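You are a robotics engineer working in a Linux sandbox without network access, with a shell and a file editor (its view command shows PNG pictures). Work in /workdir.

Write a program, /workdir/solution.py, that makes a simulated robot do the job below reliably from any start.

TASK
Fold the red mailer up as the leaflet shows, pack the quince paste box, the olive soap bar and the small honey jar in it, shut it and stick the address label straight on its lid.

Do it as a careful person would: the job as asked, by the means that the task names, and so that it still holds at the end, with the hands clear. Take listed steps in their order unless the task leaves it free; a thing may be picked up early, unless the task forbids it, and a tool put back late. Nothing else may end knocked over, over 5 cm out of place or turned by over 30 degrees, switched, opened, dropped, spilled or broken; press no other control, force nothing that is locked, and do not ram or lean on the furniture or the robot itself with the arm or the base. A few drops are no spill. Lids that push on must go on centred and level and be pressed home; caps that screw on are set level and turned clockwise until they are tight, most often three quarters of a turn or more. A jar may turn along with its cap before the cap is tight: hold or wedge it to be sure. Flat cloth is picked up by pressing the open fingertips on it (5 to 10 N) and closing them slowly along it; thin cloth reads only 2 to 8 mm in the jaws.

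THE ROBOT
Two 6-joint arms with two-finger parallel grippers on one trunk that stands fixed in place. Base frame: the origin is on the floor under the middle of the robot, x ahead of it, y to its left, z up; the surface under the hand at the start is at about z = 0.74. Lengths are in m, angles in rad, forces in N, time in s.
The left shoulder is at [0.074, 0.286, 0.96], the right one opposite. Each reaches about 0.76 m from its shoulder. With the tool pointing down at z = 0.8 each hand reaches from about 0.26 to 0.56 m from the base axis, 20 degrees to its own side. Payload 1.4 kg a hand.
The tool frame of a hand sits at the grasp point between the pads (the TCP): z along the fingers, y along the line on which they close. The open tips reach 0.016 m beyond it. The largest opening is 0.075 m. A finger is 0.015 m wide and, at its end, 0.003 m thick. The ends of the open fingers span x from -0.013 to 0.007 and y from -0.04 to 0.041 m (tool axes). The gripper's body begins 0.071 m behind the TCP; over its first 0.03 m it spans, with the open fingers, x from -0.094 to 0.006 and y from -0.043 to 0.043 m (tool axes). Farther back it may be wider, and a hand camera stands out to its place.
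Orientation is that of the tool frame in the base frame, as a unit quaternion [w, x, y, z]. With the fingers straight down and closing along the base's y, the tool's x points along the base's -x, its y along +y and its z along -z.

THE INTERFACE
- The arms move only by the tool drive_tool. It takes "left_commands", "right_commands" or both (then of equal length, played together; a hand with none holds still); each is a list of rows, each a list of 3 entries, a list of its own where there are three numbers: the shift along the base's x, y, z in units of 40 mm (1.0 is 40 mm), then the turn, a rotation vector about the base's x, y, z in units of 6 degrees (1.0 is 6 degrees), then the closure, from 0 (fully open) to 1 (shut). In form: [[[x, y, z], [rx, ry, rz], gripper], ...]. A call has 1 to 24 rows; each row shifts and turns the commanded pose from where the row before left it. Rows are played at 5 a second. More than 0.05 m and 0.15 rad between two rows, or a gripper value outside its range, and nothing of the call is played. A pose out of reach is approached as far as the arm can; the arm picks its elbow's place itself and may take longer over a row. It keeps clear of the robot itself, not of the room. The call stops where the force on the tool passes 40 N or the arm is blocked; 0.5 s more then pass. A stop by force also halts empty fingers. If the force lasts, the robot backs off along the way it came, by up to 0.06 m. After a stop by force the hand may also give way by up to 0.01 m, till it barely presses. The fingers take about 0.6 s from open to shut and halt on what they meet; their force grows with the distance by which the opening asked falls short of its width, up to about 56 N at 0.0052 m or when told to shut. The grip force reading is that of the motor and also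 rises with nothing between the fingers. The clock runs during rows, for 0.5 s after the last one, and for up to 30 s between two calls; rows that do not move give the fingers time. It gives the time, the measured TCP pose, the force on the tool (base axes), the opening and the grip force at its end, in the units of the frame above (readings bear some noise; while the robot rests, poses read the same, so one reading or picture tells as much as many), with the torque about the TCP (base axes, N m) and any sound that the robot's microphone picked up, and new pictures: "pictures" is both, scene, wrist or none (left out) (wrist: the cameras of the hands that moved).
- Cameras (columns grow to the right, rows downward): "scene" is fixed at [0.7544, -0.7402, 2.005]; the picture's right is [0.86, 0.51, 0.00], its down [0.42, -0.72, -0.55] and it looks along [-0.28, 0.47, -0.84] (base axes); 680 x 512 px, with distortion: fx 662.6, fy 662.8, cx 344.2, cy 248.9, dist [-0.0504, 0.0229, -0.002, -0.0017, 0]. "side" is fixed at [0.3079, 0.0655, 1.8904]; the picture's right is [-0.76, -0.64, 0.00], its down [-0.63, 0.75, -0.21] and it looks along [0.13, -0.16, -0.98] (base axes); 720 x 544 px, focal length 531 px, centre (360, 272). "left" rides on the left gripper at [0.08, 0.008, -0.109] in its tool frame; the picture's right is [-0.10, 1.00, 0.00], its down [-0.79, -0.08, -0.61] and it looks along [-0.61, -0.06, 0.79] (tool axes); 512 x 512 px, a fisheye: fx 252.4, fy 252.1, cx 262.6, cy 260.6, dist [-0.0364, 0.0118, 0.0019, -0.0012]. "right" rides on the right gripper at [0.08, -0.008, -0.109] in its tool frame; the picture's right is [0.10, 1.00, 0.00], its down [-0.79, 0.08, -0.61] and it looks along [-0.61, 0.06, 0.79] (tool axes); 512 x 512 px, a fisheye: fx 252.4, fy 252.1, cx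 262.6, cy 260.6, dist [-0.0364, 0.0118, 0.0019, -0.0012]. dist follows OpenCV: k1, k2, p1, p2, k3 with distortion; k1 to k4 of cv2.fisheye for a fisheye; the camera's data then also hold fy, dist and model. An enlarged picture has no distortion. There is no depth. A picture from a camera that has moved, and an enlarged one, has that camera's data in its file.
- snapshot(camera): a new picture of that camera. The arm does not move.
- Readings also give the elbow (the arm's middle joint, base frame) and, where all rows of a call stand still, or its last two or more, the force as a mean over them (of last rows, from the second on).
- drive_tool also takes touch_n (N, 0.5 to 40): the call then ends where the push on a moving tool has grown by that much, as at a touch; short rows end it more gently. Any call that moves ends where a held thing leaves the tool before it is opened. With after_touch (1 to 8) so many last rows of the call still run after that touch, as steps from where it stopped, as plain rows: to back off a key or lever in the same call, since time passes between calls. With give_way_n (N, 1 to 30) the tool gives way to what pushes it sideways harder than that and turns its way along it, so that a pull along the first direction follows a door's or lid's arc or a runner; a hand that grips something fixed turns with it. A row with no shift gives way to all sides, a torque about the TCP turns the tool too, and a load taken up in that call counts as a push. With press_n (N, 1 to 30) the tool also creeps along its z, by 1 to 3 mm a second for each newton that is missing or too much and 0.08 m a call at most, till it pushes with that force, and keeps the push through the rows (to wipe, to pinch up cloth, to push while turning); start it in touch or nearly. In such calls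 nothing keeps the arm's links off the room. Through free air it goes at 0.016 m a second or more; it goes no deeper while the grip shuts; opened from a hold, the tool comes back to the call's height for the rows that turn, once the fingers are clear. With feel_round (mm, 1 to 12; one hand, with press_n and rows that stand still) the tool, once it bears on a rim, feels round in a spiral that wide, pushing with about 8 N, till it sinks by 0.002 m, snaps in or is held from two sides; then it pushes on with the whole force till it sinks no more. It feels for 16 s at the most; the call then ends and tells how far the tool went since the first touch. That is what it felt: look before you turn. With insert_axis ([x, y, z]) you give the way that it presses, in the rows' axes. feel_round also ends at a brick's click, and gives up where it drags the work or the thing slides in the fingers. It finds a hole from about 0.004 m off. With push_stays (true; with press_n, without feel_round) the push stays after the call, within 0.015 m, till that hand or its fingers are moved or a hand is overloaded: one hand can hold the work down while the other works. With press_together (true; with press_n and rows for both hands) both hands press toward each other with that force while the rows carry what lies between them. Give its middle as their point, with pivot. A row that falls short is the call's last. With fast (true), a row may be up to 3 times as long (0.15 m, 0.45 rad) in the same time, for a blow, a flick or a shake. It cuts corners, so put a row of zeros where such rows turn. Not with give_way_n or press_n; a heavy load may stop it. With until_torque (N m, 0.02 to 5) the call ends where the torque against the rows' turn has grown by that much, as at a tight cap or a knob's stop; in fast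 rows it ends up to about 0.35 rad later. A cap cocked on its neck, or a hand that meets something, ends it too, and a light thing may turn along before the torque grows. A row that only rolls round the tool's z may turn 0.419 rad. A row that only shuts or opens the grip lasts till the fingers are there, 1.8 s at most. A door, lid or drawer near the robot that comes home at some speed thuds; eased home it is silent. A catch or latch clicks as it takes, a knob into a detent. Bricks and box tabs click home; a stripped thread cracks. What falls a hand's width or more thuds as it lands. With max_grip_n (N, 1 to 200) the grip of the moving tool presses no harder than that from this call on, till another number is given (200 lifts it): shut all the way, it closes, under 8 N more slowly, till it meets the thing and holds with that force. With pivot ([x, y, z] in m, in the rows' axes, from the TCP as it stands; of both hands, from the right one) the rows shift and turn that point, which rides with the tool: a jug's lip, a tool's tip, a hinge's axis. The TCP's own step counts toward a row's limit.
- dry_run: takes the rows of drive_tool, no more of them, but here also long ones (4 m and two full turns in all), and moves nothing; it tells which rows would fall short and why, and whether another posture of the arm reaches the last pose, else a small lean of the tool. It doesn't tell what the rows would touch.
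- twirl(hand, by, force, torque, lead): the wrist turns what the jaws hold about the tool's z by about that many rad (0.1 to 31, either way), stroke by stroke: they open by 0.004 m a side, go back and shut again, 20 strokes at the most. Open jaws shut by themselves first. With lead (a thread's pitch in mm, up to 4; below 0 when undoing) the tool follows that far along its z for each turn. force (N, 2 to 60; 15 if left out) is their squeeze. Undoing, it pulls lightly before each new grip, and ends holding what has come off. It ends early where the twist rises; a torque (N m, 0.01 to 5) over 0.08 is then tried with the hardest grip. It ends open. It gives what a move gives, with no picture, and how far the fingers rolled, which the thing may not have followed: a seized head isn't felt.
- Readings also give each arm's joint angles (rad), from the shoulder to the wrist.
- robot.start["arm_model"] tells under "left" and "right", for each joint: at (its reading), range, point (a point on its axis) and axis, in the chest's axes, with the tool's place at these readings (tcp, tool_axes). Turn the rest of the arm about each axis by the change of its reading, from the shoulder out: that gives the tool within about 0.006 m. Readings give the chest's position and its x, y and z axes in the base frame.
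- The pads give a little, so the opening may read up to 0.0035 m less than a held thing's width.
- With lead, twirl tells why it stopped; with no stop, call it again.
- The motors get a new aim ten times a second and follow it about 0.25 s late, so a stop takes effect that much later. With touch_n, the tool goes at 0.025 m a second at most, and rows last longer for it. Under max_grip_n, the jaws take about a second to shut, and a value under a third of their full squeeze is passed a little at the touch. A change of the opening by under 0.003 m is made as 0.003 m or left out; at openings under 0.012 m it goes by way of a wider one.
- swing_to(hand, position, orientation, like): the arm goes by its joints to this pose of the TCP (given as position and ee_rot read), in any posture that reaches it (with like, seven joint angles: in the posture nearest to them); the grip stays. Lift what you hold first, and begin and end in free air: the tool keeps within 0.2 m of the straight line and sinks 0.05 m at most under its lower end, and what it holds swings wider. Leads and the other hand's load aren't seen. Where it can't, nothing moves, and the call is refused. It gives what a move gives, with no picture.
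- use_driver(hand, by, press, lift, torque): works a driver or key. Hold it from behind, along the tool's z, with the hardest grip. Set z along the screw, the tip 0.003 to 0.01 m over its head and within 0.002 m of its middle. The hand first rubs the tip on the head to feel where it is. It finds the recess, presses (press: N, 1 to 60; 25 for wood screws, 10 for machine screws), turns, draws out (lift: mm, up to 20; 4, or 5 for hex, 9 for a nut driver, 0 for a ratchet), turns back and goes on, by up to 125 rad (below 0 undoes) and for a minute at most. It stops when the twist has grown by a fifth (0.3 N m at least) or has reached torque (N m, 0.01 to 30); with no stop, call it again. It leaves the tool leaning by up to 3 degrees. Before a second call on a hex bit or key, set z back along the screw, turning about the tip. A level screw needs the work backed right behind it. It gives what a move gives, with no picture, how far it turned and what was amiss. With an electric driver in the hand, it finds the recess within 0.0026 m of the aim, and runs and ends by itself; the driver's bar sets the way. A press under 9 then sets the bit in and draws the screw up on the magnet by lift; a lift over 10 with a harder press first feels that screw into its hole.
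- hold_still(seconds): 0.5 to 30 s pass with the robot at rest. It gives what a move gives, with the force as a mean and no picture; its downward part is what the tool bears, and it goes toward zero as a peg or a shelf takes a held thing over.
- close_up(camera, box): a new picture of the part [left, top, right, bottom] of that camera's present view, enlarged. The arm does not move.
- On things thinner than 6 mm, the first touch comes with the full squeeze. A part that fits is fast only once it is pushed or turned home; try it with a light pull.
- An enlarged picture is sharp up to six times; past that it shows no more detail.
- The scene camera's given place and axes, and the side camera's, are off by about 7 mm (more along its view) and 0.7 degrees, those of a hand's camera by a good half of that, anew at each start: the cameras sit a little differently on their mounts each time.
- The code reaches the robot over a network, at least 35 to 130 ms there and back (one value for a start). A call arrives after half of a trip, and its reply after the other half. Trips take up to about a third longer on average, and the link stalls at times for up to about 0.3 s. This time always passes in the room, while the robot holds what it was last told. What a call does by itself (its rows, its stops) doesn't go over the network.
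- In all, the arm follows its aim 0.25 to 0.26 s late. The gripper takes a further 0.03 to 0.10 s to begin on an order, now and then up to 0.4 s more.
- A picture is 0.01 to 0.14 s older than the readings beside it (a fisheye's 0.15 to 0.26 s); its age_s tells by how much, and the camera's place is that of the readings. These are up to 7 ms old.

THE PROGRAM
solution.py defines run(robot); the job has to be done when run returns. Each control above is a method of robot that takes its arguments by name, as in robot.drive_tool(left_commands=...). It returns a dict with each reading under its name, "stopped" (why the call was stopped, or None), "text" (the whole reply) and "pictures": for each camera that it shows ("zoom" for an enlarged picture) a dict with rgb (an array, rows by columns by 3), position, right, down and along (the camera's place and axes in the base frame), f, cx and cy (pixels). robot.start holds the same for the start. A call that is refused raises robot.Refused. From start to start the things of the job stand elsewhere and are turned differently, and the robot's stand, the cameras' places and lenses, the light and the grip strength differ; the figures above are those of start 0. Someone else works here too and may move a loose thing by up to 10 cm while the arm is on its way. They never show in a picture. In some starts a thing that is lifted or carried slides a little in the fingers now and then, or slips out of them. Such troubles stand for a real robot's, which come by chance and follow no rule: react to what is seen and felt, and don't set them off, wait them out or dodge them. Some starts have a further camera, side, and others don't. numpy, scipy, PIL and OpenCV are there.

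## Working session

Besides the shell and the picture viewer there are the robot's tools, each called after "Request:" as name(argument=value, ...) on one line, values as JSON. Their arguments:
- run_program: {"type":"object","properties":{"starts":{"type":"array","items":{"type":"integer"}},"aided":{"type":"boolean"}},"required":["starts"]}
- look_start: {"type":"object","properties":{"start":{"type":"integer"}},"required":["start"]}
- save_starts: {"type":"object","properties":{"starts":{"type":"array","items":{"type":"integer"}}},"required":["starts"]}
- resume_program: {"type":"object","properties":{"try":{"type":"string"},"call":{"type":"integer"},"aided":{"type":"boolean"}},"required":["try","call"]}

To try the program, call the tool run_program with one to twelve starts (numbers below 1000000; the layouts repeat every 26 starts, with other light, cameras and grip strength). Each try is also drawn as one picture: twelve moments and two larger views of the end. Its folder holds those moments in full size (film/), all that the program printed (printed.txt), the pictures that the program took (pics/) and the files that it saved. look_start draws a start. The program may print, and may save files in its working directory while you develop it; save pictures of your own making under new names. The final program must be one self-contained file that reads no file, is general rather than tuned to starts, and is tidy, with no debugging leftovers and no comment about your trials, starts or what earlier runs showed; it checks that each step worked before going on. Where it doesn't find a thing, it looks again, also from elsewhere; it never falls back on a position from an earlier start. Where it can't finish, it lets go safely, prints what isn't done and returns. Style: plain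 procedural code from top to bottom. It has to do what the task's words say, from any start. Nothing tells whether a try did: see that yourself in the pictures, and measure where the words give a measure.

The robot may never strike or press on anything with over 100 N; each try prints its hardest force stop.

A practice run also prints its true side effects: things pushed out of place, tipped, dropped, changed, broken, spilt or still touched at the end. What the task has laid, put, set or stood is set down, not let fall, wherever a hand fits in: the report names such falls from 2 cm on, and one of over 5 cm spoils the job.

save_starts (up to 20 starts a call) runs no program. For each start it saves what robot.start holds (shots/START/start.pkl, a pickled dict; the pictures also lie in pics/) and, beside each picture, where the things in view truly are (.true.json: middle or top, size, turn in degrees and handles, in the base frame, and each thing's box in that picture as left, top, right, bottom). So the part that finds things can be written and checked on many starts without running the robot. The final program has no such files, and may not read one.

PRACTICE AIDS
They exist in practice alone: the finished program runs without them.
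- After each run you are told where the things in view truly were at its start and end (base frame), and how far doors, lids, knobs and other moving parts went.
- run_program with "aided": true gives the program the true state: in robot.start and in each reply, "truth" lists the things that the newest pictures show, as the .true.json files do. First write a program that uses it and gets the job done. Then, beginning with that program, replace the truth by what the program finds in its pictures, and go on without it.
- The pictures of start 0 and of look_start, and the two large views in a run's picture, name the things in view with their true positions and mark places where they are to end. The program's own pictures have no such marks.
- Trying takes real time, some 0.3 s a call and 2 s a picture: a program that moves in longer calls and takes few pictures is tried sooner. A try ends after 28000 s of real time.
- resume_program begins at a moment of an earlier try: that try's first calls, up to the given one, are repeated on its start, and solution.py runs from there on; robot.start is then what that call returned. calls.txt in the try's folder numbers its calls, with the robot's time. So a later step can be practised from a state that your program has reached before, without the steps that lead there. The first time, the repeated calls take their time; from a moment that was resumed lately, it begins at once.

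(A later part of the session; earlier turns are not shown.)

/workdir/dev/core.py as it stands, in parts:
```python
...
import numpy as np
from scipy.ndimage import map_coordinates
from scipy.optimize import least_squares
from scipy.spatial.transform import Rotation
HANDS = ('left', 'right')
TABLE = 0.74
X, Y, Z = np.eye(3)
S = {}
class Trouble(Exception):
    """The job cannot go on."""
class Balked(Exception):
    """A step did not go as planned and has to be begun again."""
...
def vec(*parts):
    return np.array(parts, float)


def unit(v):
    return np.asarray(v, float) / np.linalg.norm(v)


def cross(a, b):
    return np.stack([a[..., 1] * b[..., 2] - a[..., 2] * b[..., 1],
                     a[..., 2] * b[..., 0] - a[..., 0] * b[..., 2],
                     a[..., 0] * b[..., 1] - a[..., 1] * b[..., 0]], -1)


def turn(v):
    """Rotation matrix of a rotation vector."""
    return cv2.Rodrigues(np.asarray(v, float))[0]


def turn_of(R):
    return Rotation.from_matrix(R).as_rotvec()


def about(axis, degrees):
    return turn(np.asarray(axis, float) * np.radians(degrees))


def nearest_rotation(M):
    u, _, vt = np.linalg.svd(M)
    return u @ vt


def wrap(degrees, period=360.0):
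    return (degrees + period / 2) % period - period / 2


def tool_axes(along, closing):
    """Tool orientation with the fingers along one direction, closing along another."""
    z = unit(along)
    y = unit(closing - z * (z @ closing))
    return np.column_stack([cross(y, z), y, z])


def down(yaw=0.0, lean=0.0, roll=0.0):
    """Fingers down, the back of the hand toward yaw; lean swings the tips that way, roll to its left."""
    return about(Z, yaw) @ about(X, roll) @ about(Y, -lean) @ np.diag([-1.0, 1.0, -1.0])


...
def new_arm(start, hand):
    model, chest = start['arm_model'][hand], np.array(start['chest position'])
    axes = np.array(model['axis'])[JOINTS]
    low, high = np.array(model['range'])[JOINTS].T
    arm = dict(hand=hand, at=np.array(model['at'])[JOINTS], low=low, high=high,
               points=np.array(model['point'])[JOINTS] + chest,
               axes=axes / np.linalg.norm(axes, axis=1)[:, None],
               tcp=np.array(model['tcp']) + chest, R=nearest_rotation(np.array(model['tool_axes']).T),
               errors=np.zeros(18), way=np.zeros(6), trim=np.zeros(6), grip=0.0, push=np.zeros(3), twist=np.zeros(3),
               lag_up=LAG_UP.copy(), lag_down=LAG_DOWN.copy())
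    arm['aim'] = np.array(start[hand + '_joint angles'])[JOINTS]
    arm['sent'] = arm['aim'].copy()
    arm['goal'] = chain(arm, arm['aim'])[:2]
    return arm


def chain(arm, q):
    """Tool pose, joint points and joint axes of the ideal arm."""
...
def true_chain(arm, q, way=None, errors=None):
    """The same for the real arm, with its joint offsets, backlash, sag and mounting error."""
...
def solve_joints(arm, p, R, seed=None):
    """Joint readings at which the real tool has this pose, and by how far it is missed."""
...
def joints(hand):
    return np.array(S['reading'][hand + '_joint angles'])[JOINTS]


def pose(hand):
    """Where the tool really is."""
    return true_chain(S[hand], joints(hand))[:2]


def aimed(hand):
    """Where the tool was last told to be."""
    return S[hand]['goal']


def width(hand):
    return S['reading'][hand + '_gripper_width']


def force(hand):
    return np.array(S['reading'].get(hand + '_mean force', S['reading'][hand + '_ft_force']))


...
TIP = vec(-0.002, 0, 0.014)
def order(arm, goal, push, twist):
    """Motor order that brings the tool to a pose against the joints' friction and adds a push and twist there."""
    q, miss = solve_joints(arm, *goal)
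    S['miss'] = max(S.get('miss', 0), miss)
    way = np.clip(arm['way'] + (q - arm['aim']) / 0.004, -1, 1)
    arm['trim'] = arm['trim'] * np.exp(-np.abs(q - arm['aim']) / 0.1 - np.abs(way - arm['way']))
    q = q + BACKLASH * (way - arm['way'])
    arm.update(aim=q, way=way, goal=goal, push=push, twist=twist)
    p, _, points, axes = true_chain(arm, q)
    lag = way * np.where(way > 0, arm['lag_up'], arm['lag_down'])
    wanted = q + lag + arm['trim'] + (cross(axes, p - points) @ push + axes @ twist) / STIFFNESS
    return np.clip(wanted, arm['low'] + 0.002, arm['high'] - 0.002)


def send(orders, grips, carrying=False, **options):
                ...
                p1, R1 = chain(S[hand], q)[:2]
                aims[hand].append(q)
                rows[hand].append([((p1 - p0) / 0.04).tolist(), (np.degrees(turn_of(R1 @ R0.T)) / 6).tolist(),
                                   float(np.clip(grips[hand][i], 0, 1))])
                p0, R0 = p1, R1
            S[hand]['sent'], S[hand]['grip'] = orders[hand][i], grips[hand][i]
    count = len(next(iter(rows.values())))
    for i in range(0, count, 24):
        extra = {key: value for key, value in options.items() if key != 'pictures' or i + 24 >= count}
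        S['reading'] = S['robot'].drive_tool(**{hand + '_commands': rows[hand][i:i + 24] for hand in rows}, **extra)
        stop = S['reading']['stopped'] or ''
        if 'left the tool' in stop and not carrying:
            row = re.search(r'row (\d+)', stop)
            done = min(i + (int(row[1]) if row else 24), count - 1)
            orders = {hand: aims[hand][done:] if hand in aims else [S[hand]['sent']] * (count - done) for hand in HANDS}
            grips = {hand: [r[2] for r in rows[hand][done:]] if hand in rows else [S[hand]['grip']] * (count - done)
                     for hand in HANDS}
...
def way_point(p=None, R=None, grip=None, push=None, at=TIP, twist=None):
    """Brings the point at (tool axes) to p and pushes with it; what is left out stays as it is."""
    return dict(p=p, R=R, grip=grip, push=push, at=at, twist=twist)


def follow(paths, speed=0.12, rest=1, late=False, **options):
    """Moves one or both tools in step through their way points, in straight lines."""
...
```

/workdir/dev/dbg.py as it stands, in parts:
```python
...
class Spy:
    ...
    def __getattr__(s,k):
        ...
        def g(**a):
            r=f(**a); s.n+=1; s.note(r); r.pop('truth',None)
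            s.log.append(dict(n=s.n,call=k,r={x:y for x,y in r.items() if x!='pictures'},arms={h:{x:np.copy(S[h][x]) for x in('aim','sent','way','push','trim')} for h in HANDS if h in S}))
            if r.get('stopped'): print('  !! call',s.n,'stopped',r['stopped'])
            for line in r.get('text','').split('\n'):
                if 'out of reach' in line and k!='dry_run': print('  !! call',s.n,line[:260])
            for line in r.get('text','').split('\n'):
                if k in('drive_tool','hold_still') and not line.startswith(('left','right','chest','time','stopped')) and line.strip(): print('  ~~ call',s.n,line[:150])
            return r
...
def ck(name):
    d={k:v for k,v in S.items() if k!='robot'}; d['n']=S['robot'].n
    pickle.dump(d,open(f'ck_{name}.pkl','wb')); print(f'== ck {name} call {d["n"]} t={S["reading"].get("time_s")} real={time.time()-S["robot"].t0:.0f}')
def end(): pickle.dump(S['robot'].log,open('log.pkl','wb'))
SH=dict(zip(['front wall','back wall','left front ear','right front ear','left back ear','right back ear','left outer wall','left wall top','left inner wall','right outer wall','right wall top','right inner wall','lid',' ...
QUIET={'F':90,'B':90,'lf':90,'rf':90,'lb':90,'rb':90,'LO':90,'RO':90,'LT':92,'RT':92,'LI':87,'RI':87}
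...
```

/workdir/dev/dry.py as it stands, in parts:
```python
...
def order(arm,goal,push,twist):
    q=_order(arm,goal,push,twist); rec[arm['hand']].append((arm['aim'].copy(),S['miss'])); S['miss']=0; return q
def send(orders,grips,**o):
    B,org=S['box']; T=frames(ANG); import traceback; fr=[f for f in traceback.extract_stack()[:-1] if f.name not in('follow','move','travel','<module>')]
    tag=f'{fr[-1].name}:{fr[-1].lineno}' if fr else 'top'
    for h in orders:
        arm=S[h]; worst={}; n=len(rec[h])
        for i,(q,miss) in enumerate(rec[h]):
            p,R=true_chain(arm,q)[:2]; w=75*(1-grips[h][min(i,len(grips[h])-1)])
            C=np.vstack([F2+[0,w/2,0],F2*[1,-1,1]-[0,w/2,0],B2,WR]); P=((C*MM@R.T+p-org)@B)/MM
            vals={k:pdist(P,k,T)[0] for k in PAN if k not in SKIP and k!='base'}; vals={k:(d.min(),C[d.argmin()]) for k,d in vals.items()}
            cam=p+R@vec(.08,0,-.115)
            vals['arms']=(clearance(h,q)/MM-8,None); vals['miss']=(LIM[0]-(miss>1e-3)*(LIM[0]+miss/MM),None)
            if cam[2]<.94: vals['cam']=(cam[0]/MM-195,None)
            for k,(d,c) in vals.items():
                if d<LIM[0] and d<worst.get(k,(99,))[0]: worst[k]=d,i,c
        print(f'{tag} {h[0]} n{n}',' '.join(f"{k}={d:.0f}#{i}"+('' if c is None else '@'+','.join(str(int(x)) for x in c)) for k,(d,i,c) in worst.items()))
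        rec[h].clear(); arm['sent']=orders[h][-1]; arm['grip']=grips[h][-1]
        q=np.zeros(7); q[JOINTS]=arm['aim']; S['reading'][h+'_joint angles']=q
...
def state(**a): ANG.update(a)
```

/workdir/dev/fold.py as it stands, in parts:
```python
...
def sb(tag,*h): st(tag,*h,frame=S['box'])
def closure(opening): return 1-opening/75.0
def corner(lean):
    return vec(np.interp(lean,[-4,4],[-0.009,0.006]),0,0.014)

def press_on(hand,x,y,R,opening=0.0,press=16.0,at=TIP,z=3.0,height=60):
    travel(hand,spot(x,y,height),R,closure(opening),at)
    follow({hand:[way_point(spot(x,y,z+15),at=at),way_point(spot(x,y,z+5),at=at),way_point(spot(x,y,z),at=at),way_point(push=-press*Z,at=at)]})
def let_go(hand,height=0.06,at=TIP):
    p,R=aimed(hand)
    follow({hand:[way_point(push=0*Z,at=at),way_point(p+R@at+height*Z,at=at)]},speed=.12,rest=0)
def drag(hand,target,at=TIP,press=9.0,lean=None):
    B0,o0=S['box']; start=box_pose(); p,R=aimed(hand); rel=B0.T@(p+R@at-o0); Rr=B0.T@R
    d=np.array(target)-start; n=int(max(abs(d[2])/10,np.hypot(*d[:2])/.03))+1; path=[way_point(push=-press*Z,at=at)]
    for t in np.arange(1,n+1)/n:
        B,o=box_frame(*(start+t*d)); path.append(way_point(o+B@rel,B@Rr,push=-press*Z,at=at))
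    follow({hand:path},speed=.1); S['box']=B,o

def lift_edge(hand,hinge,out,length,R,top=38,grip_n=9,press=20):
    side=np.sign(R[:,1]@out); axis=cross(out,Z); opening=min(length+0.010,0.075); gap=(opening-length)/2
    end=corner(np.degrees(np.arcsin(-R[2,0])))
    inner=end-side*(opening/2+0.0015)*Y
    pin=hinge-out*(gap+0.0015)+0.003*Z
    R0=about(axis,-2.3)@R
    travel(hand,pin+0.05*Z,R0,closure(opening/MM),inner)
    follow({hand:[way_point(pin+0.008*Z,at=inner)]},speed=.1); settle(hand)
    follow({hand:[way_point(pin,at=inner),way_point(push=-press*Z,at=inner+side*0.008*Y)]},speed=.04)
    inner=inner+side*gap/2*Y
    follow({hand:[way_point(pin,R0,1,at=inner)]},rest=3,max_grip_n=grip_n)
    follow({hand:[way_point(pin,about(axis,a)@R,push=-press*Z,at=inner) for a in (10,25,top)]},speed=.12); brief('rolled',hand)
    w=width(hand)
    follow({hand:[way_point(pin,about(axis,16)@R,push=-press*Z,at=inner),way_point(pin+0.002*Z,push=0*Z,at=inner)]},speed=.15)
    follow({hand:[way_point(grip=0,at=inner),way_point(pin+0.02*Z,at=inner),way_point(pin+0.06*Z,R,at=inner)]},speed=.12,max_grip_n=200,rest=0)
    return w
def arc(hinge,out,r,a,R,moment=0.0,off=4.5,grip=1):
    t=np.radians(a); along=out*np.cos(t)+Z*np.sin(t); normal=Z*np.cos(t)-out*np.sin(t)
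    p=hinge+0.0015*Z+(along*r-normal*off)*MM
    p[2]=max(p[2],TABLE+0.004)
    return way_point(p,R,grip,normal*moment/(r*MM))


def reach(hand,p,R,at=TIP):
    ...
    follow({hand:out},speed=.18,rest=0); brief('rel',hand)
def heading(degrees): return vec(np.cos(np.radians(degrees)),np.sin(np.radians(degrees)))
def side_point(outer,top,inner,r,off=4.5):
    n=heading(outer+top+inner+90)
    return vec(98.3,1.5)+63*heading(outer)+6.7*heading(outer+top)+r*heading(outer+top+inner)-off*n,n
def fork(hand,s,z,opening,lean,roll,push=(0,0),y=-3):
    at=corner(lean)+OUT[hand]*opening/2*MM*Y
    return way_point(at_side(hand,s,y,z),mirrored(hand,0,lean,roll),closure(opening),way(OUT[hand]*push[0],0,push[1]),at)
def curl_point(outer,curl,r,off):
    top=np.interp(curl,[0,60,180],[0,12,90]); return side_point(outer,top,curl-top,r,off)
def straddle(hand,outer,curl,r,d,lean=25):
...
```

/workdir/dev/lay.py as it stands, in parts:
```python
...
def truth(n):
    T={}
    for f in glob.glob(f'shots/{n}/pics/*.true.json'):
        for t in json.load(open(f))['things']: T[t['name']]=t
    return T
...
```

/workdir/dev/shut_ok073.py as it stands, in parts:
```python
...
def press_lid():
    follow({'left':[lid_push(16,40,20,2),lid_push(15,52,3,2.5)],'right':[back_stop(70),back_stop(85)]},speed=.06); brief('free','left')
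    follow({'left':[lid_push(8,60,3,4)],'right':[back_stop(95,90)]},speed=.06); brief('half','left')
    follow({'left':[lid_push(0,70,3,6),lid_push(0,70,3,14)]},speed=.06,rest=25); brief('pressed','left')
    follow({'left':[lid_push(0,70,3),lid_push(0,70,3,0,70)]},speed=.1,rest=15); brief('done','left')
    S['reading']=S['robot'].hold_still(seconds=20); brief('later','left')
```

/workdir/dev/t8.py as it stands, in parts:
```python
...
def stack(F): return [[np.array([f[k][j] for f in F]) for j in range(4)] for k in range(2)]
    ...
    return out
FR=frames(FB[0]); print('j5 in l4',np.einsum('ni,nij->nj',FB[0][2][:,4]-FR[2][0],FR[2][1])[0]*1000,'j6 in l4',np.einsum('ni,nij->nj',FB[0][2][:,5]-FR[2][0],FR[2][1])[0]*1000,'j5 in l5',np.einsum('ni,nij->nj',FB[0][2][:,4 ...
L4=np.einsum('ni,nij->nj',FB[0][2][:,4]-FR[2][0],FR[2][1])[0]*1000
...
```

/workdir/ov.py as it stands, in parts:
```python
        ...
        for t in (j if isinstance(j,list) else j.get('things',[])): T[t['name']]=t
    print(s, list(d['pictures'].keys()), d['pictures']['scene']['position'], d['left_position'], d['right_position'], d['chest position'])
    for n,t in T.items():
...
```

```bash
mkdir -p /workdir/src; cd /workdir; cp dev/core.py src/a_core.py; python3 - <<'E'
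s=open('src/a_core.py').read()
s=s.replace("from scipy.ndimage import map_coordinates\n","from scipy.ndimage import map_coordinates\n")
s=s.replace("TABLE = 0.74\n","OTHER = dict(left='right', right='left')\nOUT = dict(left=-1, right=1)\nTABLE = 0.74\nMM = 1e-3\n")
s=s.replace('''def tool_axes(along''','''def heading(degrees):
    return vec(np.cos(np.radians(degrees)), np.sin(np.radians(degrees)))


def bearing(v):
    return np.degrees(np.arctan2(v[1], v[0]))


def tool_axes(along''')
s=s.replace("    S['miss'] = max(S.get('miss', 0), miss)\n","").replace("q, miss = solve_joints(arm, *goal)\n    way","q = solve_joints(arm, *goal)[0]\n    way")
s+='''

def closure(opening):
    return 1 - opening / 75.0


def corner(lean):
    """The lowest point of the fingertips when the hand leans by so much."""
    return vec(np.interp(lean, [-4, 4], [-0.009, 0.006]), 0, 0.014)


def azimuth(hand, p):
    return bearing(p - S[hand]['points'][0])


def distance(hand, p):
    return np.linalg.norm((p - S[hand]['points'][0])[:2])


def reach(hand, p, R, at=TIP):
    """Joint readings for this pose, or None."""
    seed = vec(np.radians(azimuth(hand, p)) * S[hand]['axes'][0][2], 0.5, 1.4, 1.2, 1.57, 0)
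    q, miss = solve_joints(S[hand], p - R @ at, R, seed)
    return q if miss < 1e-3 else None


def margin(hand, p, R, at=TIP):
    """Degrees that the tightest joint has left in this pose; below 0 where the arm cannot or may not go there."""
    q = reach(hand, p, R, at)
    camera = p + R @ (vec(0.08, 0, -0.115) - at)
    if q is None or (camera[0] < 0.207 and camera[2] < 0.94):
        return -1.0
    return np.degrees(np.minimum(q - S[hand]['low'], S[hand]['high'] - q).min())


def balls(hand, q):
    """Hand and forearm as spheres: centres and radii."""
    p, R, points, _ = true_chain(S[hand], q)
    on_tool = np.array([(-44, 0, -90), (-25, 0, -40), (-2, 0, 6), (80, 0, -115), (-64, 65, -45), (-64, -65, -45)]) * MM
    centres = np.vstack([p + on_tool @ R.T, points[3:], np.linspace(points[3], points[2], 6)[1:]])
    return centres, vec(30, 18, 5, 28, 10, 10, 62, 47, 50, 30, 30, 30, 30, 45) * MM


def clearance(hand, q, other=None):
    """Gap between the two arms."""
    a, radii_a = balls(hand, q)
    b, radii_b = balls(OTHER[hand], S[OTHER[hand]]['aim'] if other is None else other)
    return (np.linalg.norm(a[:, None] - b, axis=2) - radii_a[:, None] - radii_b).min()


def route(hand, point):
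    """Way points to a way point, with the wrist turning the way that its joints allow."""
    arm, at = S[hand], point['at']
    q = reach(hand, point['p'], point['R'], at)
    if q is None:
        raise Balked('a pose is out of reach')
    p, R = aimed(hand)
    p = p + R @ at
    count = int(np.abs(q - arm['aim']).max() / 0.4) + 1
    return [way_point(p + t * (point['p'] - p), true_chain(arm, arm['aim'] + t * (q - arm['aim']))[1] if t < 1 else point['R'],
                      point['grip'], 0 * Z, at) for t in np.arange(1, count + 1) / count]


def go_to(points, rest=0, **options):
    """Moves one or both hands through free air."""
    follow({hand: route(hand, point) for hand, point in points.items()}, speed=0.22, rest=rest, **options)


def travel(hand, p, R, grip=None, at=TIP, **options):
    go_to({hand: way_point(p, R, grip, at=at)}, **options)


def stow(*hands):
    go_to({hand: way_point(vec(0.33, -0.3 * OUT[hand], 0.92), down(0)) for hand in hands})
'''
open('src/a_core.py','w').write(s)
E
cat > src/b_vision.py <<'E'


# ---------------------------------------------------------------- the mailer's shape
# The mailer's frame has x to its right and y toward its lid. Its state is x, y, yaw and the angle of every crease.

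def both_sides(half):
    return half + [(-x, y) for x, y in half[::-1]]


def panel_table():
    """For each panel its parent, a point of its crease, the way out from there and its outline (mm, lying flat)."""
    table = {'base': ('base', (0, 0), (0, 1), both_sides([(98.3, -61.5), (98.3, 61.5)])),
             'front': ('base', (0, -61.5), (0, -1), both_sides([(95.3, -124.4), (95.3, -61.5)])),
             'back': ('base', (0, 61.5), (0, 1), both_sides([(95.3, 61.5), (95.3, 124.6)])),
             'lid': ('back', (0, 124.6), (0, 1), both_sides([(87.3, 124.6), (87.3, 244.3)])),
             'tuck': ('lid', (0, 244.3), (0, 1), both_sides([(82, 244.3), (82, 280), (76.1, 294.1), (62, 300)]))}
    ear = [(95.3, 66), (147.5, 66), (151.5, 70), (151.5, 106.5), (127.6, 119.7), (95.3, 122)]
    wing = [(87.3, 127), (96, 128.8), (116, 142.7), (130, 160.3), (140.3, 177.5), (140.3, 218.2), (87.3, 237)]
    parts = {'front ear': ('front', 95.3, [(x, -y) for x, y in ear]), 'back ear': ('back', 95.3, ear),
             'wing': ('lid', 87.3, wing),
             'outer': ('base', 98.3, [(98.3, -62.4), (161.3, -62.4), (161.3, 62.4), (98.3, 62.4)]),
             'top': ('outer', 161.3, [(161.3, -58.4), (168, -58.4), (168, 58.4), (161.3, 58.4)]),
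             'inner': ('top', 168, [(168, -58.4), (228.3, -55), (228.3, 55), (168, 58.4)])}
    for side, sign in OUT.items():
        for name, (parent, crease, outline) in parts.items():
            table[f'{side} {name}'] = (f'{side} {parent}' if parent in parts else parent, (sign * crease, 0), (sign, 0),
                                       [(sign * x, y) for x, y in outline])
    return table


def along_outline(outline, step, inset=0.0):
    """Points along a convex outline, and the outward normal at each."""
    points, normals = [], []
    for a, b in zip(outline, np.roll(outline, -1, 0)):
        length = np.linalg.norm(b - a)
        normal = cross(unit(b - a), Z)
        for s in np.arange(inset, length - inset, step):
            points.append(a + s * (b - a) / length)
            normals.append(normal * np.sign(normal @ (a - outline.mean(0))))
    return np.array(points).reshape(-1, 3), np.array(normals).reshape(-1, 3)


def within(panel, points):
    """How far flat points lie inside a panel."""
    corners, normals = SIDES[panel]
    return ((corners * normals).sum(1) - points @ normals.T).min(-1)


def edge_table():
    """Points on the panels' edges: their panel, place, outward normal, and whether the card is cut there."""
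    parts = [along_outline(outline, 0.006, 0.004) for outline in OUTLINE]
    owner = np.concatenate([[i] * len(part[0]) for i, part in enumerate(parts)])
    points, normals = (np.vstack(column) for column in zip(*parts))
    cut = np.all([within(i, points + 0.0007 * normals) < 0 for i in range(len(NAMES))], 0)
    x, y = np.abs(points[:, 0]) / MM, points[:, 1] / MM
    plain = ~((x > 225) & (np.abs(np.abs(y) - 32.5) < 13)) & ~((x < 13) & (y < -120))
    return owner[plain], points[plain], normals[plain], cut[plain]


PANELS = panel_table()
NAMES = list(PANELS)
SLOT = {name: 2 + i for i, name in enumerate(NAMES) if i}
PARENT = [NAMES.index(panel[0]) for panel in PANELS.values()]
CREASE = [vec(*panel[1], 1.5) * MM for panel in PANELS.values()]
CREASE_AXIS = [cross(vec(*panel[2], 0), Z) for panel in PANELS.values()]
OUTLINE = [np.array([(x, y, 1.5) for x, y in panel[3]]) * MM for panel in PANELS.values()]
SIDES = [along_outline(outline, 1.0) for outline in OUTLINE]
RIM = [along_outline(outline, 0.03)[0] for outline in OUTLINE]
EDGES = edge_table()


def panel_frames(state):
    R, t = [about(Z, state[2])], [vec(state[0], state[1], TABLE)]
    for i in range(1, len(NAMES)):
        fold = about(CREASE_AXIS[i], state[2 + i])
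        t.append(t[PARENT[i]] + R[PARENT[i]] @ (CREASE[i] - fold @ CREASE[i]))
        R.append(R[PARENT[i]] @ fold)
    return np.array(R), np.array(t)


def mailer_outlines(state):
    return [rim @ R.T + t for rim, R, t in zip(RIM, *panel_frames(state))]


# ---------------------------------------------------------------- pictures

def project(view, points):
    """Pixels at which a view shows points of the base frame."""
    x, y, z = np.moveaxis((points - view['p']) @ view['R'], -1, 0)
    k = view['dist']
    if view['fisheye']:
        r = np.hypot(x, y) + 1e-12
        t = np.minimum(np.arctan2(r, z), 1.5)
        scale = t * (1 + t ** 2 * (k[0] + t ** 2 * (k[1] + t ** 2 * (k[2] + t ** 2 * k[3])))) / r
        a, b = x * scale, y * scale
    else:
        a, b = x / np.maximum(z, 0.05), y / np.maximum(z, 0.05)
        r2 = np.minimum(a * a + b * b, 1.5)
        scale = 1 + r2 * (k[0] + r2 * (k[1] + r2 * k[4]))
        a, b = (a * scale + 2 * k[2] * a * b + k[3] * (r2 + 2 * a * a),
                b * scale + k[2] * (r2 + 2 * b * b) + 2 * k[3] * a * b)
    return np.stack([view['f'] * a + view['cx'], view['fy'] * b + view['cy']], -1)


def sample(image, pixels, outside=0.0):
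    return map_coordinates(image, [pixels[..., 1], pixels[..., 0]], order=1, cval=outside)


def new_view(picture):
    """A picture with its camera, and what in it is red card and what may hide the card."""
    rgb = cv2.GaussianBlur(picture['rgb'].astype('f4'), (0, 0), 0.6)
    light = rgb.mean(-1)
    red = (rgb[..., 0] - 2 * rgb[..., 1] + rgb[..., 2]) / (3 * light + 30)
    grey = np.ptp(rgb, axis=-1) < 0.33 * rgb.max(-1) + 3
    card = np.where(grey, -0.15, np.clip((red - 0.21) / 0.08, -1, 1)).astype('f4')
    return dict(rgb=rgb, red=red, hand=(grey & (light < 100)).astype('f4'), card=card,
                p=np.array(picture['position']), R=nearest_rotation(np.array([picture[k] for k in ('right', 'down', 'along')]).T),
                f=picture['f'], fy=picture.get('fy', picture['f']), cx=picture['cx'], cy=picture['cy'],
                dist=picture.get('dist', np.zeros(5)), fisheye=picture.get('model') == 'fisheye')


def camera_pose(view, errors):
    """Where a hand camera really was, given the errors of its arm and of its mount."""
    p, R = true_chain(S[view['arm']], view['q'], view['way'], errors)[:2]
    return p + R @ (view['mount'][0] + errors[12:15]), R @ turn(errors[15:18]) @ view['mount'][1]


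def photograph(camera):
    view = new_view(S['robot'].snapshot(camera=camera)['pictures'][camera])
    if camera in HANDS:
        p, R = chain(S[camera], joints(camera))[:2]
        view.update(arm=camera, q=joints(camera), way=S[camera]['way'].copy(), mount=(R.T @ (view['p'] - p), R.T @ view['R']))
        view['p'], view['R'] = camera_pose(view, S[camera]['errors'])
    return view


def cover(view, outlines, layer):
    """Sum of a layer of the picture over what the outlines cover."""
    pixels = np.round(project(view, np.vstack(outlines)) * 16).astype(np.int32)
    mask = np.zeros(layer.shape, np.uint8)
    for polygon in np.split(pixels, np.cumsum([len(outline) for outline in outlines])[:-1]):
        cv2.fillPoly(mask, [polygon], 1, shift=4)
    return cv2.mean(layer, mask)[0] * cv2.countNonZero(mask)


def climb(score, start, steps, rounds=4):
    """Pattern search for the best score; the steps halve each round."""
    best, value = np.array(start, float), score(np.array(start, float))
    for size in 0.5 ** np.arange(rounds):
        for _ in range(12):
            before = value
            for step in np.diag(steps)[np.nonzero(steps)] * size:
                for trial in best + step, best - step:
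                    new = score(trial)
                    if new > value:
                        best, value = trial, new
                        break
            if value == before:
                break
    return best, value


def outline_score(views):
    return lambda state: sum(cover(view, mailer_outlines(state), view['card']) for view in views)


def strikes(eye, points, frames, skip):
    """The least share of the way from the eye to each point at which the line of sight meets a panel."""
    least = np.full(len(points), np.inf)
    for i, (R, t) in enumerate(zip(*frames)):
        start, ray = (eye - t) @ R, (points - eye) @ R
        for level in 0.0003, 0.0027:
            share = (level - start[2]) / (ray[:, 2] + 1e-12)
            met = (within(i, start + share[:, None] * ray) > 0) & (share > 0) & (skip != i)
            least = np.where(met, np.minimum(least, share), least)
    return least


def seen_edges(view, frames):
    """Points where this view has to show red card ending: their panel, place and the way out of the red."""
    owner, points, normals, cut = EDGES
    R, t = frames[0][owner], frames[1][owner]
    points, normals = np.einsum('nij,nj->ni', R, points) + t, np.einsum('nij,nj->ni', R, normals)
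    ray = points - view['p']
    pixel = np.linalg.norm(ray, axis=1, keepdims=True) / view['f']
    ray = ray / (pixel * view['f'])
    facing = -(ray * R[:, :, 2]).sum(1, keepdims=True)
    out = cross(cross(normals, R[:, :, 2]), ray)
    out *= np.sign((out * normals).sum(1, keepdims=True)) / np.linalg.norm(out, axis=1, keepdims=True)
    points = points + 0.0015 * np.where(cut[:, None], np.sign(facing) * R[:, :, 2], out)
    free = np.isinf(strikes(view['p'], points + 2 * pixel * out, frames, owner))
    rim = cut & (-(ray * normals).sum(1) * 0.003 > 1.1 * pixel[:, 0])
    rim &= strikes(view['p'], points + 0.7 * pixel * out, frames, owner) > 0.995
    keep = (free | rim) & (np.abs(facing[:, 0]) > 0.12)
    return owner[keep], points[keep], out[keep]


def find_edges(view, layer, points, out, span):
    """Looks across predicted edges for the drop of a layer: offsets in pixels, their gradients, and what was found."""
    at = project(view, points)
    slopes = np.stack([project(view, points + 1e-4 * axis) - at for axis in np.eye(3)], -1) / 1e-4
    tangent = np.einsum('nij,nj->ni', slopes, cross(out, points - view['p']))
    normal = tangent[:, ::-1] * (1, -1) / np.linalg.norm(tangent, axis=1, keepdims=True)
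    normal *= np.sign(np.einsum('ni,nij,nj->n', normal, slopes, out))[:, None]
    steps = np.arange(-span - 2.5, span + 2.6, 0.5)
    line = at[:, None] + steps[:, None] * normal[:, None]
    level, hidden = sample(layer, line), sample(view['hand'], line, 1.0)
    drop = (level[:, 2:-6] - level[:, 6:-2]) * (level[:, 2:-6] > 0.2)
    merit = np.minimum(drop, 0.25) * np.exp(-0.5 * (steps[4:-4] / span) ** 2) + 0.3 * drop
    i, k = np.arange(len(at)), 1 + merit[:, 1:-1].argmax(1)
    for _ in range(2):
        k = np.clip(k + (drop[i, k + 1] > drop[i, k]) - (drop[i, k - 1] > drop[i, k]).astype(int), 1, drop.shape[1] - 2)
    before, peak, after = drop[i, k - 1], drop[i, k], drop[i, k + 1]
    offset = steps[k + 4] + np.clip(0.25 * (before - after) / np.minimum(before - 2 * peak + after, -1e-6), -0.5, 0.5)
    shown = sample(view['hand'], at[:, None] + vec(-1.5, 2.5)[:, None] * normal[:, None], 1.0).max(1) < 0.5
    return offset, np.einsum('ni,nij->nj', normal, slopes), (peak > 0.05) & (hidden[i, k + 8] < 0.5), shown


def fit_mailer(views, state, spread, spans=(8, 5, 3, 2, 2), slack=(0.001, 0.005)):
    """Fits the mailer's state, and the cameras' poses within their slack, to the edges of the red card."""
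    spread = np.r_[spread, np.tile(np.repeat(slack, 3), len(views))]
    change, size = np.zeros(len(spread)), len(state)
    for span in spans:
        now = state + change[:size]
        frames = R, t = panel_frames(now)
        rows, offsets, found, shown, owners, moved = [], [], [], [], [], []
        for n, view in enumerate(views):
            own = slice(size + 6 * n, size + 6 * n + 6)
            view = {**view, 'p': view['p'] + change[own][:3], 'R': turn(change[own][3:]) @ view['R']}
            owner, points, out = seen_edges(view, frames)
            offset, slope, good, clear = find_edges(view, view['red'], points, out, span)
            J = np.zeros((len(points), len(spread)))
            J[:, :2], J[:, 2] = slope[:, :2], np.radians(cross(points - t[0], slope)[:, 2])
            J[:, own] = -np.hstack([slope, cross(points - view['p'], slope)])
            carrier = owner.copy()
            for i in range(len(NAMES) - 1, 0, -1):
                J[:, 2 + i] = (carrier == i) * np.radians(cross(points - R[i] @ CREASE[i] - t[i], slope) @ R[i] @ CREASE_AXIS[i])
                carrier[carrier == i] = PARENT[i]
            for store, item in zip((rows, offsets, found, shown, owners, moved), (J, offset, good, clear, owner, view)):
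                store.append(item)
        J, offset, found, shown, owner = (np.concatenate(part) for part in (rows, offsets, found, shown, owners))
        J, scale, step = J * spread, max(0.6, span / 4), np.zeros(len(spread))
        for _ in range(5):
            weight = 0.25 * found / (scale ** 2 + (offset - J @ step) ** 2)
            information = J.T @ (J * weight[:, None]) + np.eye(len(spread))
            step = np.linalg.solve(information, J.T @ (weight * offset) - change / (spread + 1e-12))
        change += step * spread
    fits = found & (np.abs(offset - J @ step) < 1.2)
    return dict(state=state + change[:size], views=moved, fitting=int(fits.sum()), share=fits.sum() / max(1, (fits | shown).sum()),
                doubt=np.linalg.inv(information) * np.outer(spread, spread),
                panels={name: (int(fits[owner == i].sum()), int((fits | shown)[owner == i].sum())) for i, name in enumerate(NAMES)})


def search_blank(views):
    """The flat blank's state from its outline, wherever on the table it lies."""
    score, flat = outline_score(views), np.zeros(len(NAMES) - 1)
    places = [vec(x, y) for x in np.arange(0.26, 0.7, 0.07) for y in np.arange(-0.35, 0.4, 0.07)]
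    blot = lambda c: [vec(*c, TABLE) + 0.13 * vec(*heading(a), 0) for a in range(0, 360, 30)]
    middle = max(places, key=lambda c: sum(cover(view, [np.array(blot(c))], view['card']) for view in views))
    steps = np.r_[0.03, 0.03, 8, flat]
    starts = [climb(score, np.r_[middle - 0.055 * heading(yaw + 90), yaw, flat], steps, 1) for yaw in range(0, 360, 20)]
    starts.sort(key=lambda start: -start[1])
    return max((climb(score, start[0], steps / 2) for start in starts[:3]), key=lambda result: result[1])[0]
E
cat > build.py <<'E'
import glob
open('/workdir/dev/prog.py','w').write(''.join(open(f).read() for f in sorted(glob.glob('/workdir/src/*.py'))))
E
cat > dev/show.py <<'E'
import cv2,numpy as np,prog as P
def overlay(view,state,path=None,k=2,crop=True,outlines=None):
    im=cv2.resize(view['rgb'][:,:,::-1].clip(0,255).astype('u1'),None,fx=k,fy=k,interpolation=cv2.INTER_CUBIC); U=[]
    if state is not None:
        o,p,out=P.seen_edges(view,P.panel_frames(state)); off,_,ok,sh=P.find_edges(view,view['red'],p,out,2); U=P.project(view,p)
        for u,a,b,c in zip(U,off,ok,sh): cv2.circle(im,tuple(((u+.5)*k).astype(int)),1,(0,255,0) if b and abs(a)<1.2 else (255,0,0) if c else (0,255,255),-1)
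    for o in outlines or []:
        U=P.project(view,o); cv2.polylines(im,[((U+.5)*k).astype(np.int32)],True,(255,255,0),1)
    if crop and len(U):
        c=(U.max(0)+U.min(0))/2; h=np.ptp(U,axis=0).max()/2+15; im=cv2.getRectSubPix(im,(int(2*h*k),)*2,tuple(c*k))
    if path: cv2.imwrite(path,im)
    return im
def sheet(ims,path,cols,w):
    ims=[cv2.resize(i,(w,w*i.shape[0]//i.shape[1]),interpolation=cv2.INTER_AREA) for i in ims]; H=max(i.shape[0] for i in ims); ims=[np.pad(i,((0,H-i.shape[0]),(0,0),(0,0))) for i in ims]
    while len(ims)%cols: ims.append(ims[0]*0)
    cv2.imwrite(path,np.vstack([np.hstack(ims[i:i+cols]) for i in range(0,len(ims),cols)]))
E
cat > dev/v1.py <<'E'
import sys,time,pickle; sys.path.insert(0,'/workdir/dev')
from prog import *; from lay import truth; from show import *
np.set_printoptions(precision=1,suppress=True,linewidth=200); ims=[]
for n in range(20):
    st=pickle.load(open(f'shots/{n}/start.pkl','rb')); T=truth(n)['red mailer']; s=f'{n:2d}'
    for cam in('scene','left','right'):
        v=new_view(st['pictures'][cam]); t=time.time(); x=search_blank([v]); t=time.time()-t
        f=fit_mailer([v],x,0*x,(12,8,5,3,2,2),(.02,.1) if cam!='scene' else (.007,.015))
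        s+=f" | {cam[0]} {(x[:2]-T['centre'][:2])*1000} {wrap(x[2]-T['yaw']):.0f} n{f['fitting']} {f['share']:.2f} {t:.1f}s"
        if n<4: ims.append(overlay(f['views'][0],x))
    print(s,flush=True)
sheet(ims,'pics/m.png',6,300)
E
python3 build.py; python3 dev/v1.py
```

```text
 0 | s [-1.8 -5.8] -1 n207 0.96 0.9s | l [-13.9 -21.3] -3 n194 0.91 0.9s | r [ -2.4 -11. ] -0 n215 0.91 0.6s
 1 | s [-6.9  9.8] 1 n231 0.90 0.7s | l [-8.8 -8.3] 2 n212 0.99 0.8s | r [-124.8  195.4] -160 n0 0.00 0.5s
 2 | s [-10.1   3. ] 0 n196 0.93 0.7s | l [15.3 20.1] -2 n163 0.96 0.7s | r [-1.3  2.2] 0 n180 0.92 0.7s
 3 | s [ 9.5 -7.4] -1 n138 0.82 0.8s | l [ 4.7 -2.9] 2 n228 0.90 0.7s | r [24.5 32.4] -6 n213 0.90 0.8s
 4 | s [-20.1 -25.4] 0 n230 0.98 0.9s | l [ -3.5 -18.4] -4 n190 0.94 0.7s | r [38.2 39.6] -2 n149 0.97 0.8s
 5 | s [-2.1 11.6] 0 n213 0.99 0.8s | l [  1.6 -20.2] 2 n198 0.89 0.7s | r [2.9 7.3] -1 n197 0.98 0.7s
 6 | s [ 9.  12.6] 0 n189 0.99 0.7s | l [ 12.8 -21.2] -2 n193 0.89 0.8s | r [-26.4   2.3] 2 n211 0.90 0.6s
 7 | s [-11.9   2.8] -1 n204 0.96 0.8s | l [10.6  7.1] 3 n193 0.91 0.7s | r [-5.3 19.2] 2 n180 0.90 0.8s
 8 | s [8.6 9.6] 0 n119 0.82 0.6s | l [  7.4 -19.7] -1 n199 0.91 0.8s | r [13.6 15.1] 3 n204 0.94 0.8s
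 9 | s [-40.1   2.3] 1 n216 0.93 0.7s | l [-13.6 -13.6] -2 n172 0.97 0.8s | r [ 6.1 21. ] 2 n198 0.95 0.9s
10 | s [-17.2   2.4] -0 n218 0.99 0.9s | l [-7.9 -5.5] 1 n195 0.97 0.8s | r [ -2.1 -15.5] -2 n205 0.92 0.7s
11 | s [ 5.2 14.4] 0 n102 0.73 0.7s | l [ 3.  -3.9] 3 n193 0.96 0.7s | r [ 3.  17.3] 5 n188 0.80 0.7s
12 | s [-8.7  8.1] -0 n214 0.94 0.8s | l [-11.3  -5.2] 1 n203 0.96 0.7s | r [ 1.5 19.8] 2 n211 0.99 0.8s
13 | s [ -9.9 -11.4] 0 n200 1.00 0.9s | l [-6.8  0.5] -0 n202 0.86 0.8s | r [-5.1  6.4] 0 n178 0.89 0.8s
14 | s [ -7.1 -14. ] 0 n221 0.99 0.8s | l [-3.4  7.3] 0 n224 0.97 0.7s | r [7.1 4.8] -2 n184 0.98 0.7s
15 | s [-11.4  13.8] -1 n133 0.95 0.7s | l [ 6.4 -6.1] 6 n197 0.98 0.6s | r [4.9 5.6] 0 n193 0.86 0.8s
16 | s [-8.4  3.8] -1 n162 0.84 0.8s | l [-10.6 -30.8] -4 n182 0.91 0.8s | r [  3.8 -20.8] -2 n168 0.97 0.8s
17 | s [-1.9 13.6] -1 n197 0.99 0.8s | l [ -2.5 -10.1] -4 n216 0.93 0.8s | r [-11.8  -2.2] 2 n191 0.91 0.8s
18 | s [16.9 -1.1] 0 n210 0.99 0.7s | l [-10.9 -11.9] 0 n179 0.93 0.7s | r [ 5.4 16.6] 0 n196 0.96 0.8s
19 | s [22.  -6.7] -2 n231 0.99 0.7s | l [ -6.8 -19.2] -2 n212 0.90 0.8s | r [1.7 9.7] -0 n194 0.96 0.7s
```

```bash
cd /workdir; cat > src/c_flat.py <<'E'


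# ---------------------------------------------------------------- learning the arms' errors from the flat blank

MIDDLE = vec(0, 55, 0)
ERROR_SPREAD = np.repeat([0.01, 0.05, 0.02, 0.01, 0.004, 0.007], 3)
JOINT_NOISE = vec(1, 1, 1, 2.5, 2.5, 2.5) * 1e-3


def box_frame(x, y, yaw):
    return about(Z, yaw), vec(x, y, TABLE)


def spot(x, y, z=0.0):
    """A point of the mailer's frame (mm) in the base frame."""
    B, origin = box_frame(*S['mailer'][:3])
    return origin + B @ vec(x, y, z) * MM


def way(x, y, z=0.0):
    return about(Z, S['mailer'][2]) @ vec(x, y, z)


def held(yaw=0.0, lean=0.0, roll=0.0):
    return down(S['mailer'][2] + yaw, lean, roll)


def gaze(target, R, far):
    """The way point from which the hand's camera sees a target from so far, clear of the fingers."""
    return way_point(target - R @ (far * unit(vec(-0.15, 0, 1)) + vec(0.08, 0, -0.109) - TIP), R, 0)


def viewpoints(hand, target, count):
    """Safe poses from which the hand sees the target, as unlike each other as can be, in a short order."""
    points, angles = [], []
    for yaw in azimuth(hand, target) + vec(-80, -40, 0, 40, 80):
        for lean, roll, far in [(l, r, f) for l in (0, 20, 40) for r in (-40, 0, 40) for f in (0.28, 0.36)]:
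            point = gaze(target, down(yaw, lean, roll), far)
            if point['p'][2] > 0.87 and 0.25 < point['p'][0] < 0.58 and margin(hand, point['p'], point['R']) > 10:
                q = reach(hand, point['p'], point['R'])
                if clearance(hand, q) > 0.08:
                    points.append(point)
                    angles.append(q)
    if len(points) < count:
        raise Trouble('the blank cannot be seen from enough sides')
    gaps = np.linalg.norm(np.array(angles)[:, None] - angles, axis=2)
    chosen = [gaps.sum(1).argmin()]
    while len(chosen) < count:
        chosen.append(gaps[chosen].min(0).argmax())
    tour = chosen[:1]
    while len(tour) < count:
        tour.append(min(set(chosen) - set(tour), key=lambda i: gaps[tour[-1], i]))
    return [points[i] for i in tour]


def sighting(view):
    """Where a hand's camera stood relative to the flat blank, or None if it did not see it well."""
    steps = np.r_[0.02, 0.02, 4, np.zeros(len(NAMES) - 1)]
    state = climb(outline_score([view]), S['mailer'], steps)[0]
    fit = fit_mailer([view], state, 0 * state, (14, 9, 5, 3, 2, 2), (0.02, 0.1))
    if fit['fitting'] < 110 or fit['share'] < 0.75:
        return None
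    B, origin = box_frame(*state[:3])
    real = fit['views'][0]
    points, axes = chain(S[view['arm']], view['q'])[2:]
    sway = np.vstack([cross(axes, view['p'] - points).T, axes.T]) * JOINT_NOISE
    doubt = fit['doubt'][-6:, -6:] + sway @ sway.T + np.diag([0.0004] * 3 + [0.001] * 3) ** 2
    return dict({key: view[key] for key in ('arm', 'q', 'way', 'mount')}, p=B.T @ (real['p'] - origin), R=B.T @ real['R'],
                weight=np.linalg.inv(np.linalg.cholesky(doubt)))


def fit_errors(rounds):
    """Fits both arms' errors and the blank's place in each round of sightings. Returns the misfit of the last round."""
    def misfits(v):
        parts = []
        for sightings, place in zip(rounds, v[36:].reshape(-1, 3)):
            B, origin = box_frame(*place)
            for seen in sightings:
                p, R = camera_pose(seen, v[18 * HANDS.index(seen['arm']):][:18])
                parts.append(seen['weight'] @ np.r_[p - origin - B @ seen['p'], turn_of(R @ (B @ seen['R']).T)])
        return np.r_[v[:36] / np.tile(ERROR_SPREAD, 2), np.ravel(parts)]

    start = np.r_[S['left']['errors'], S['right']['errors'], np.ravel(S['places'] + [S['mailer'][:3]])]
    scale = np.r_[ERROR_SPREAD, ERROR_SPREAD, [0.01, 0.01, 1] * len(rounds)]
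    result = least_squares(misfits, start, x_scale=scale, max_nfev=8)
    result = least_squares(misfits, result.x, x_scale=scale, loss='soft_l1', f_scale=2.5, max_nfev=8)
    return result.x, np.sqrt((result.fun[-6 * len(rounds[-1]):].reshape(-1, 6) ** 2).mean(1))


def stand_by(*hands):
    go_to({hand: way_point(vec(0.27, -0.42 * OUT[hand], 0.97), down(-30 * OUT[hand]), 0) for hand in hands})


def find_blank():
    """Looks for the flat blank with one camera after another."""
    for camera in 'scene', 'left', 'right':
        if camera in HANDS:
            go_to({camera: gaze(vec(0.43, -0.05 * OUT[camera], TABLE), down(40 * OUT[camera], 25), 0.45)}, rest=2)
        view = photograph(camera)
        if camera in HANDS:
            stand_by(camera)
        state = search_blank([view])
        fit = fit_mailer([view], state, 0 * state, (12, 8, 5, 3, 2, 2), (0.02, 0.05))
        if fit['fitting'] > 100 and fit['share'] > 0.7:
            S['mailer'] = state
            return
    raise Trouble('the flat mailer is not found')


def calibrate(count):
    """Photographs the flat blank from many poses of both hands, and learns from that where the hands really are."""
    for _ in range(3):
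        stand_by(*HANDS)
        find_blank()
        sightings = []
        for hand in HANDS:
            for point in viewpoints(hand, spot(*MIDDLE), count):
                go_to({hand: point}, rest=2)
                sightings.append(sighting(photograph(hand)))
            stand_by(hand)
        sightings = [seen for seen in sightings if seen]
        if min(sum(seen['arm'] == hand for seen in sightings) for hand in HANDS) < count - 2:
            continue
        fitted, misfit = fit_errors(S['rounds'] + [sightings])
        if (misfit > 2.5).sum() > 1:
            continue
        S['rounds'].append(sightings)
        S['places'] = list(fitted[36:].reshape(-1, 3))
        S['mailer'][:3] = fitted[-3:]
        for hand, errors in zip(HANDS, fitted[:36].reshape(2, 18)):
            S[hand]['errors'] = errors
            S[hand]['goal'] = true_chain(S[hand], S[hand]['aim'])[:2]
        return
    raise Trouble('the arms could not be calibrated on the blank')


def begin(robot):
    S.clear()
    S.update(robot=robot, reading=robot.start, rounds=[], places=[])
    for hand in HANDS:
        S[hand] = new_arm(robot.start, hand)
E
cat > dev/har.py <<'E'
"""dev harness around prog.py"""
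import pickle,time,sys,functools,traceback
import numpy as np, cv2
import prog as P
from prog import *
np.set_printoptions(precision=1,suppress=True,linewidth=220)
SHORT=dict(zip(['front','back','left front ear','right front ear','left back ear','right back ear','left outer','left top','left inner','right outer','right top','right inner','lid','left wing','right wing','tuck'],'F B lf rf lb rb LO LT LI RO RT RI lid lw rw tk'.split()))
TRUE=dict(zip(SHORT,['front wall','back wall','left front ear','right front ear','left back ear','right back ear','left outer wall','left wall top','left inner wall','right outer wall','right wall top','right inner wall','lid','left lid wing','right lid wing','tuck flap']))
H={'shots':[],'log':[]}
class Spy:
    def __init__(s,robot,n0=0): s._r=robot; s.n=n0; s.start=robot.start; s.Refused=robot.Refused; s.truth={}; s.t0=time.time(); s.note(robot.start)
    def note(s,r):
        for t in r.pop('truth',[]): s.truth[t['name'].replace('red mailer ','')]=dict(t,n=s.n)
    def __getattr__(s,k):
        f=getattr(s._r,k)
        def g(**a):
            r=f(**a); s.n+=1; s.note(r)
            if k=='snapshot': H['picture']=r['pictures'][a['camera']]
            if r.get('stopped'): print('  !! call',s.n,where(),r['stopped'][:110])
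            for line in r.get('text','').split('\n'):
                if 'out of reach' in line and k!='dry_run': print('  !! call',s.n,where(),line[:200])
                elif k in('drive_tool','hold_still') and not line.startswith(('left','right','chest','time','stopped')) and line.strip(): print('  ~~ call',s.n,where(),line[:100])
            if k=='drive_tool': H['log'].append((s.n,where(),r['time_s'],{h:(tip(h),pose(h)[0]-aimed(h)[0],width(h),force(h)) for h in HANDS} if False else None,true_text(),r.get('left_joint angles'),r.get('right_joint angles')))
            return r
        return g
PLUMB={'g','send','follow','move','go_to','travel','settle','photograph','wrapped','<listcomp>','<dictcomp>','where','attempt','<lambda>','shot'}
def where():
    fr=[f for f in traceback.extract_stack() if f.filename.endswith(('prog.py','solution.py')) and f.name not in PLUMB]
    return f'{fr[-1].name}:{fr[-1].lineno}' if fr else ''
def true_state():
    T=S['robot'].truth; m=T.get('red mailer'); x=np.full(19,np.nan)
    if not m: return x
    x[:3]=*m['centre'][:2],m['yaw']
    for k,v in TRUE.items():
        if v in T and T[v]['n']==m['n']: x[SLOT[k]]=T[v]['now']
    return x
def angle_text(x): return ' '.join(f'{v}={x[SLOT[k]]:.0f}' for k,v in SHORT.items() if abs(x[SLOT[k]])>.5)
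def true_text():
    x=true_state(); return '' if np.isnan(x[0]) else f'[{x[0]*1000:.0f} {x[1]*1000:.0f} {x[2]:.0f}] '+angle_text(x)
def ck(name):
    d={k:v for k,v in S.items() if k!='robot'}; d['n']=S['robot'].n; d['gauge']=H.get('gauge')
    pickle.dump(d,open(f'ck_{name}.pkl','wb')); print(f'== ck {name} call {d["n"]} t={S["reading"].get("time_s")} real={time.time()-S["robot"].t0:.0f}',flush=True)
def hook(name,after):
    f=getattr(P,name)
    @functools.wraps(f)
    def wrapped(*a,**k):
        r=f(*a,**k); after(r,*a,**k); return r
    setattr(P,name,wrapped)
def keep(view,camera):
    H['shots'].append(dict(n=S['robot'].n,tag=where(),camera=camera,picture=H['picture'],meta={k:view[k] for k in('arm','q','way','mount','p','R') if k in view},truth=dict(S['robot'].truth),true=true_state(),belief=S.get('mailer',np.zeros(19)).copy()))
hook('photograph',keep)
def main(f,resume=None):
    def run(robot):
        H['shots'].clear(); H['log'].clear()
        if resume:
            d=pickle.load(open(resume,'rb')); S.clear(); S.update(d); H['gauge']=d.get('gauge'); S['robot']=Spy(robot,d['n'])
            if 'left_position' in robot.start: S['reading']={**S['reading'],**robot.start}
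        else: P.begin(Spy(robot))
        try: f(S['robot'])
        except Exception as e: print(''.join(traceback.format_tb(e.__traceback__)[-3:]),repr(e))
        finally:
            pickle.dump(H['shots'],open('shots.pkl','wb')); pickle.dump(H['log'],open('log.pkl','wb')); ck('z')
    return run
def load_view(s):
    v=new_view(s['picture']); v.update(s['meta']); return v
E
cat > solution.py <<'E'
import sys
sys.path.insert(0,'/workdir/dev')
from har import *
hook('fit_errors',lambda r,*a: print('errors',r[0][:18]*1000,r[0][18:36]*1000,'\nplaces',r[0][36:]*np.tile([1000,1000,1],len(r[0])//3-12),true_text(),'\nmisfit',r[1]))
def job(robot):
    P.calibrate(9); ck('a')
    go_to({h:gaze(vec(.43,-.33*OUT[h],TABLE),down(0,15),.45) for h in HANDS},rest=2)
    for h in HANDS: P.photograph(h)
    T=robot.truth
    for h,k in(('left','quince paste box'),('left','olive soap bar'),('right','small honey jar'),('right','address label')):
        if k not in T: continue
        c=np.array(T[k]['centre']); lean=np.clip((distance(h,c)-.3)/.005,0,45)
        go_to({h:gaze(c,down(azimuth(h,c),lean),.2)},rest=2); P.photograph(h); stand_by(h)
run=main(job)
E
python3 build.py; python3 - <<'E'
import sys,time,pickle; sys.path.insert(0,'dev')
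from prog import *; from lay import truth
class R: pass
for n in (0,7,9,13,3):
    r=R(); r.start=pickle.load(open(f'shots/{n}/start.pkl','rb')); begin(r); T=truth(n)['red mailer']; S['mailer']=np.r_[T['centre'][:2],T['yaw'],np.zeros(16)]
    for h in HANDS: S[h]['aim']=reach(h,vec(0.27, -0.42 * OUT[h], 0.97), down(-30 * OUT[h]))
    for h in HANDS:
        t=time.time(); V=viewpoints(h,spot(*MIDDLE),9); Q=np.degrees([reach(h,v['p'],v['R']) for v in V]); print(n,h,f'{time.time()-t:.1f}s',np.ptp(Q,axis=0).round())
    print([margin(h,*[gaze(vec(.43,-.33*OUT[h],TABLE),down(0,15),.45)[k] for k in 'pR']) for h in HANDS],[margin(h,*[gaze(vec(0.43, -0.05 * OUT[h], TABLE), down(40 * OUT[h], 25), 0.45)[k] for k in 'pR']) for h in HANDS])
E
```

```text
0 left 1.2s [ 54.  62. 106.  90.  84. 173.]
0 right 0.8s [ 86.  80.  86.  53.  98. 208.]
[np.float64(6.351168754385841), np.float64(6.353735372688349)] [np.float64(22.32727148403103), np.float64(22.32966897159308)]
7 left 1.3s [ 47.  34.  77.  72.  81. 193.]
7 right 0.6s [ 79.  70.  87.  56.  89. 178.]
[np.float64(6.3842318659438195), np.float64(6.370783838123526)] [np.float64(22.35464093650394), np.float64(22.344705217744693)]
9 left 0.8s [ 63.  61.  93.  58.  79. 174.]
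9 right 1.1s [ 60.  62. 106.  90.  79. 173.]
[np.float64(6.335999677822352), np.float64(6.324039200821131)] [np.float64(22.315326200610563), np.float64(22.29414076268023)]
13 left 0.7s [ 97.  88.  77.  44.  97. 214.]
13 right 1.5s [ 53.  35.  67.  66.  83. 173.]
[np.float64(6.3559271679800675), np.float64(6.371843678515155)] [np.float64(22.32847345406441), np.float64(22.348602470270215)]
3 left 0.7s [ 87.  81.  84.  52.  98. 209.]
3 right 0.9s [ 58.  66.  89.  72.  75. 177.]
[np.float64(6.35379975399108), np.float64(6.341769052814584)] [np.float64(22.33237548551083), np.float64(22.317770239716456)]
```

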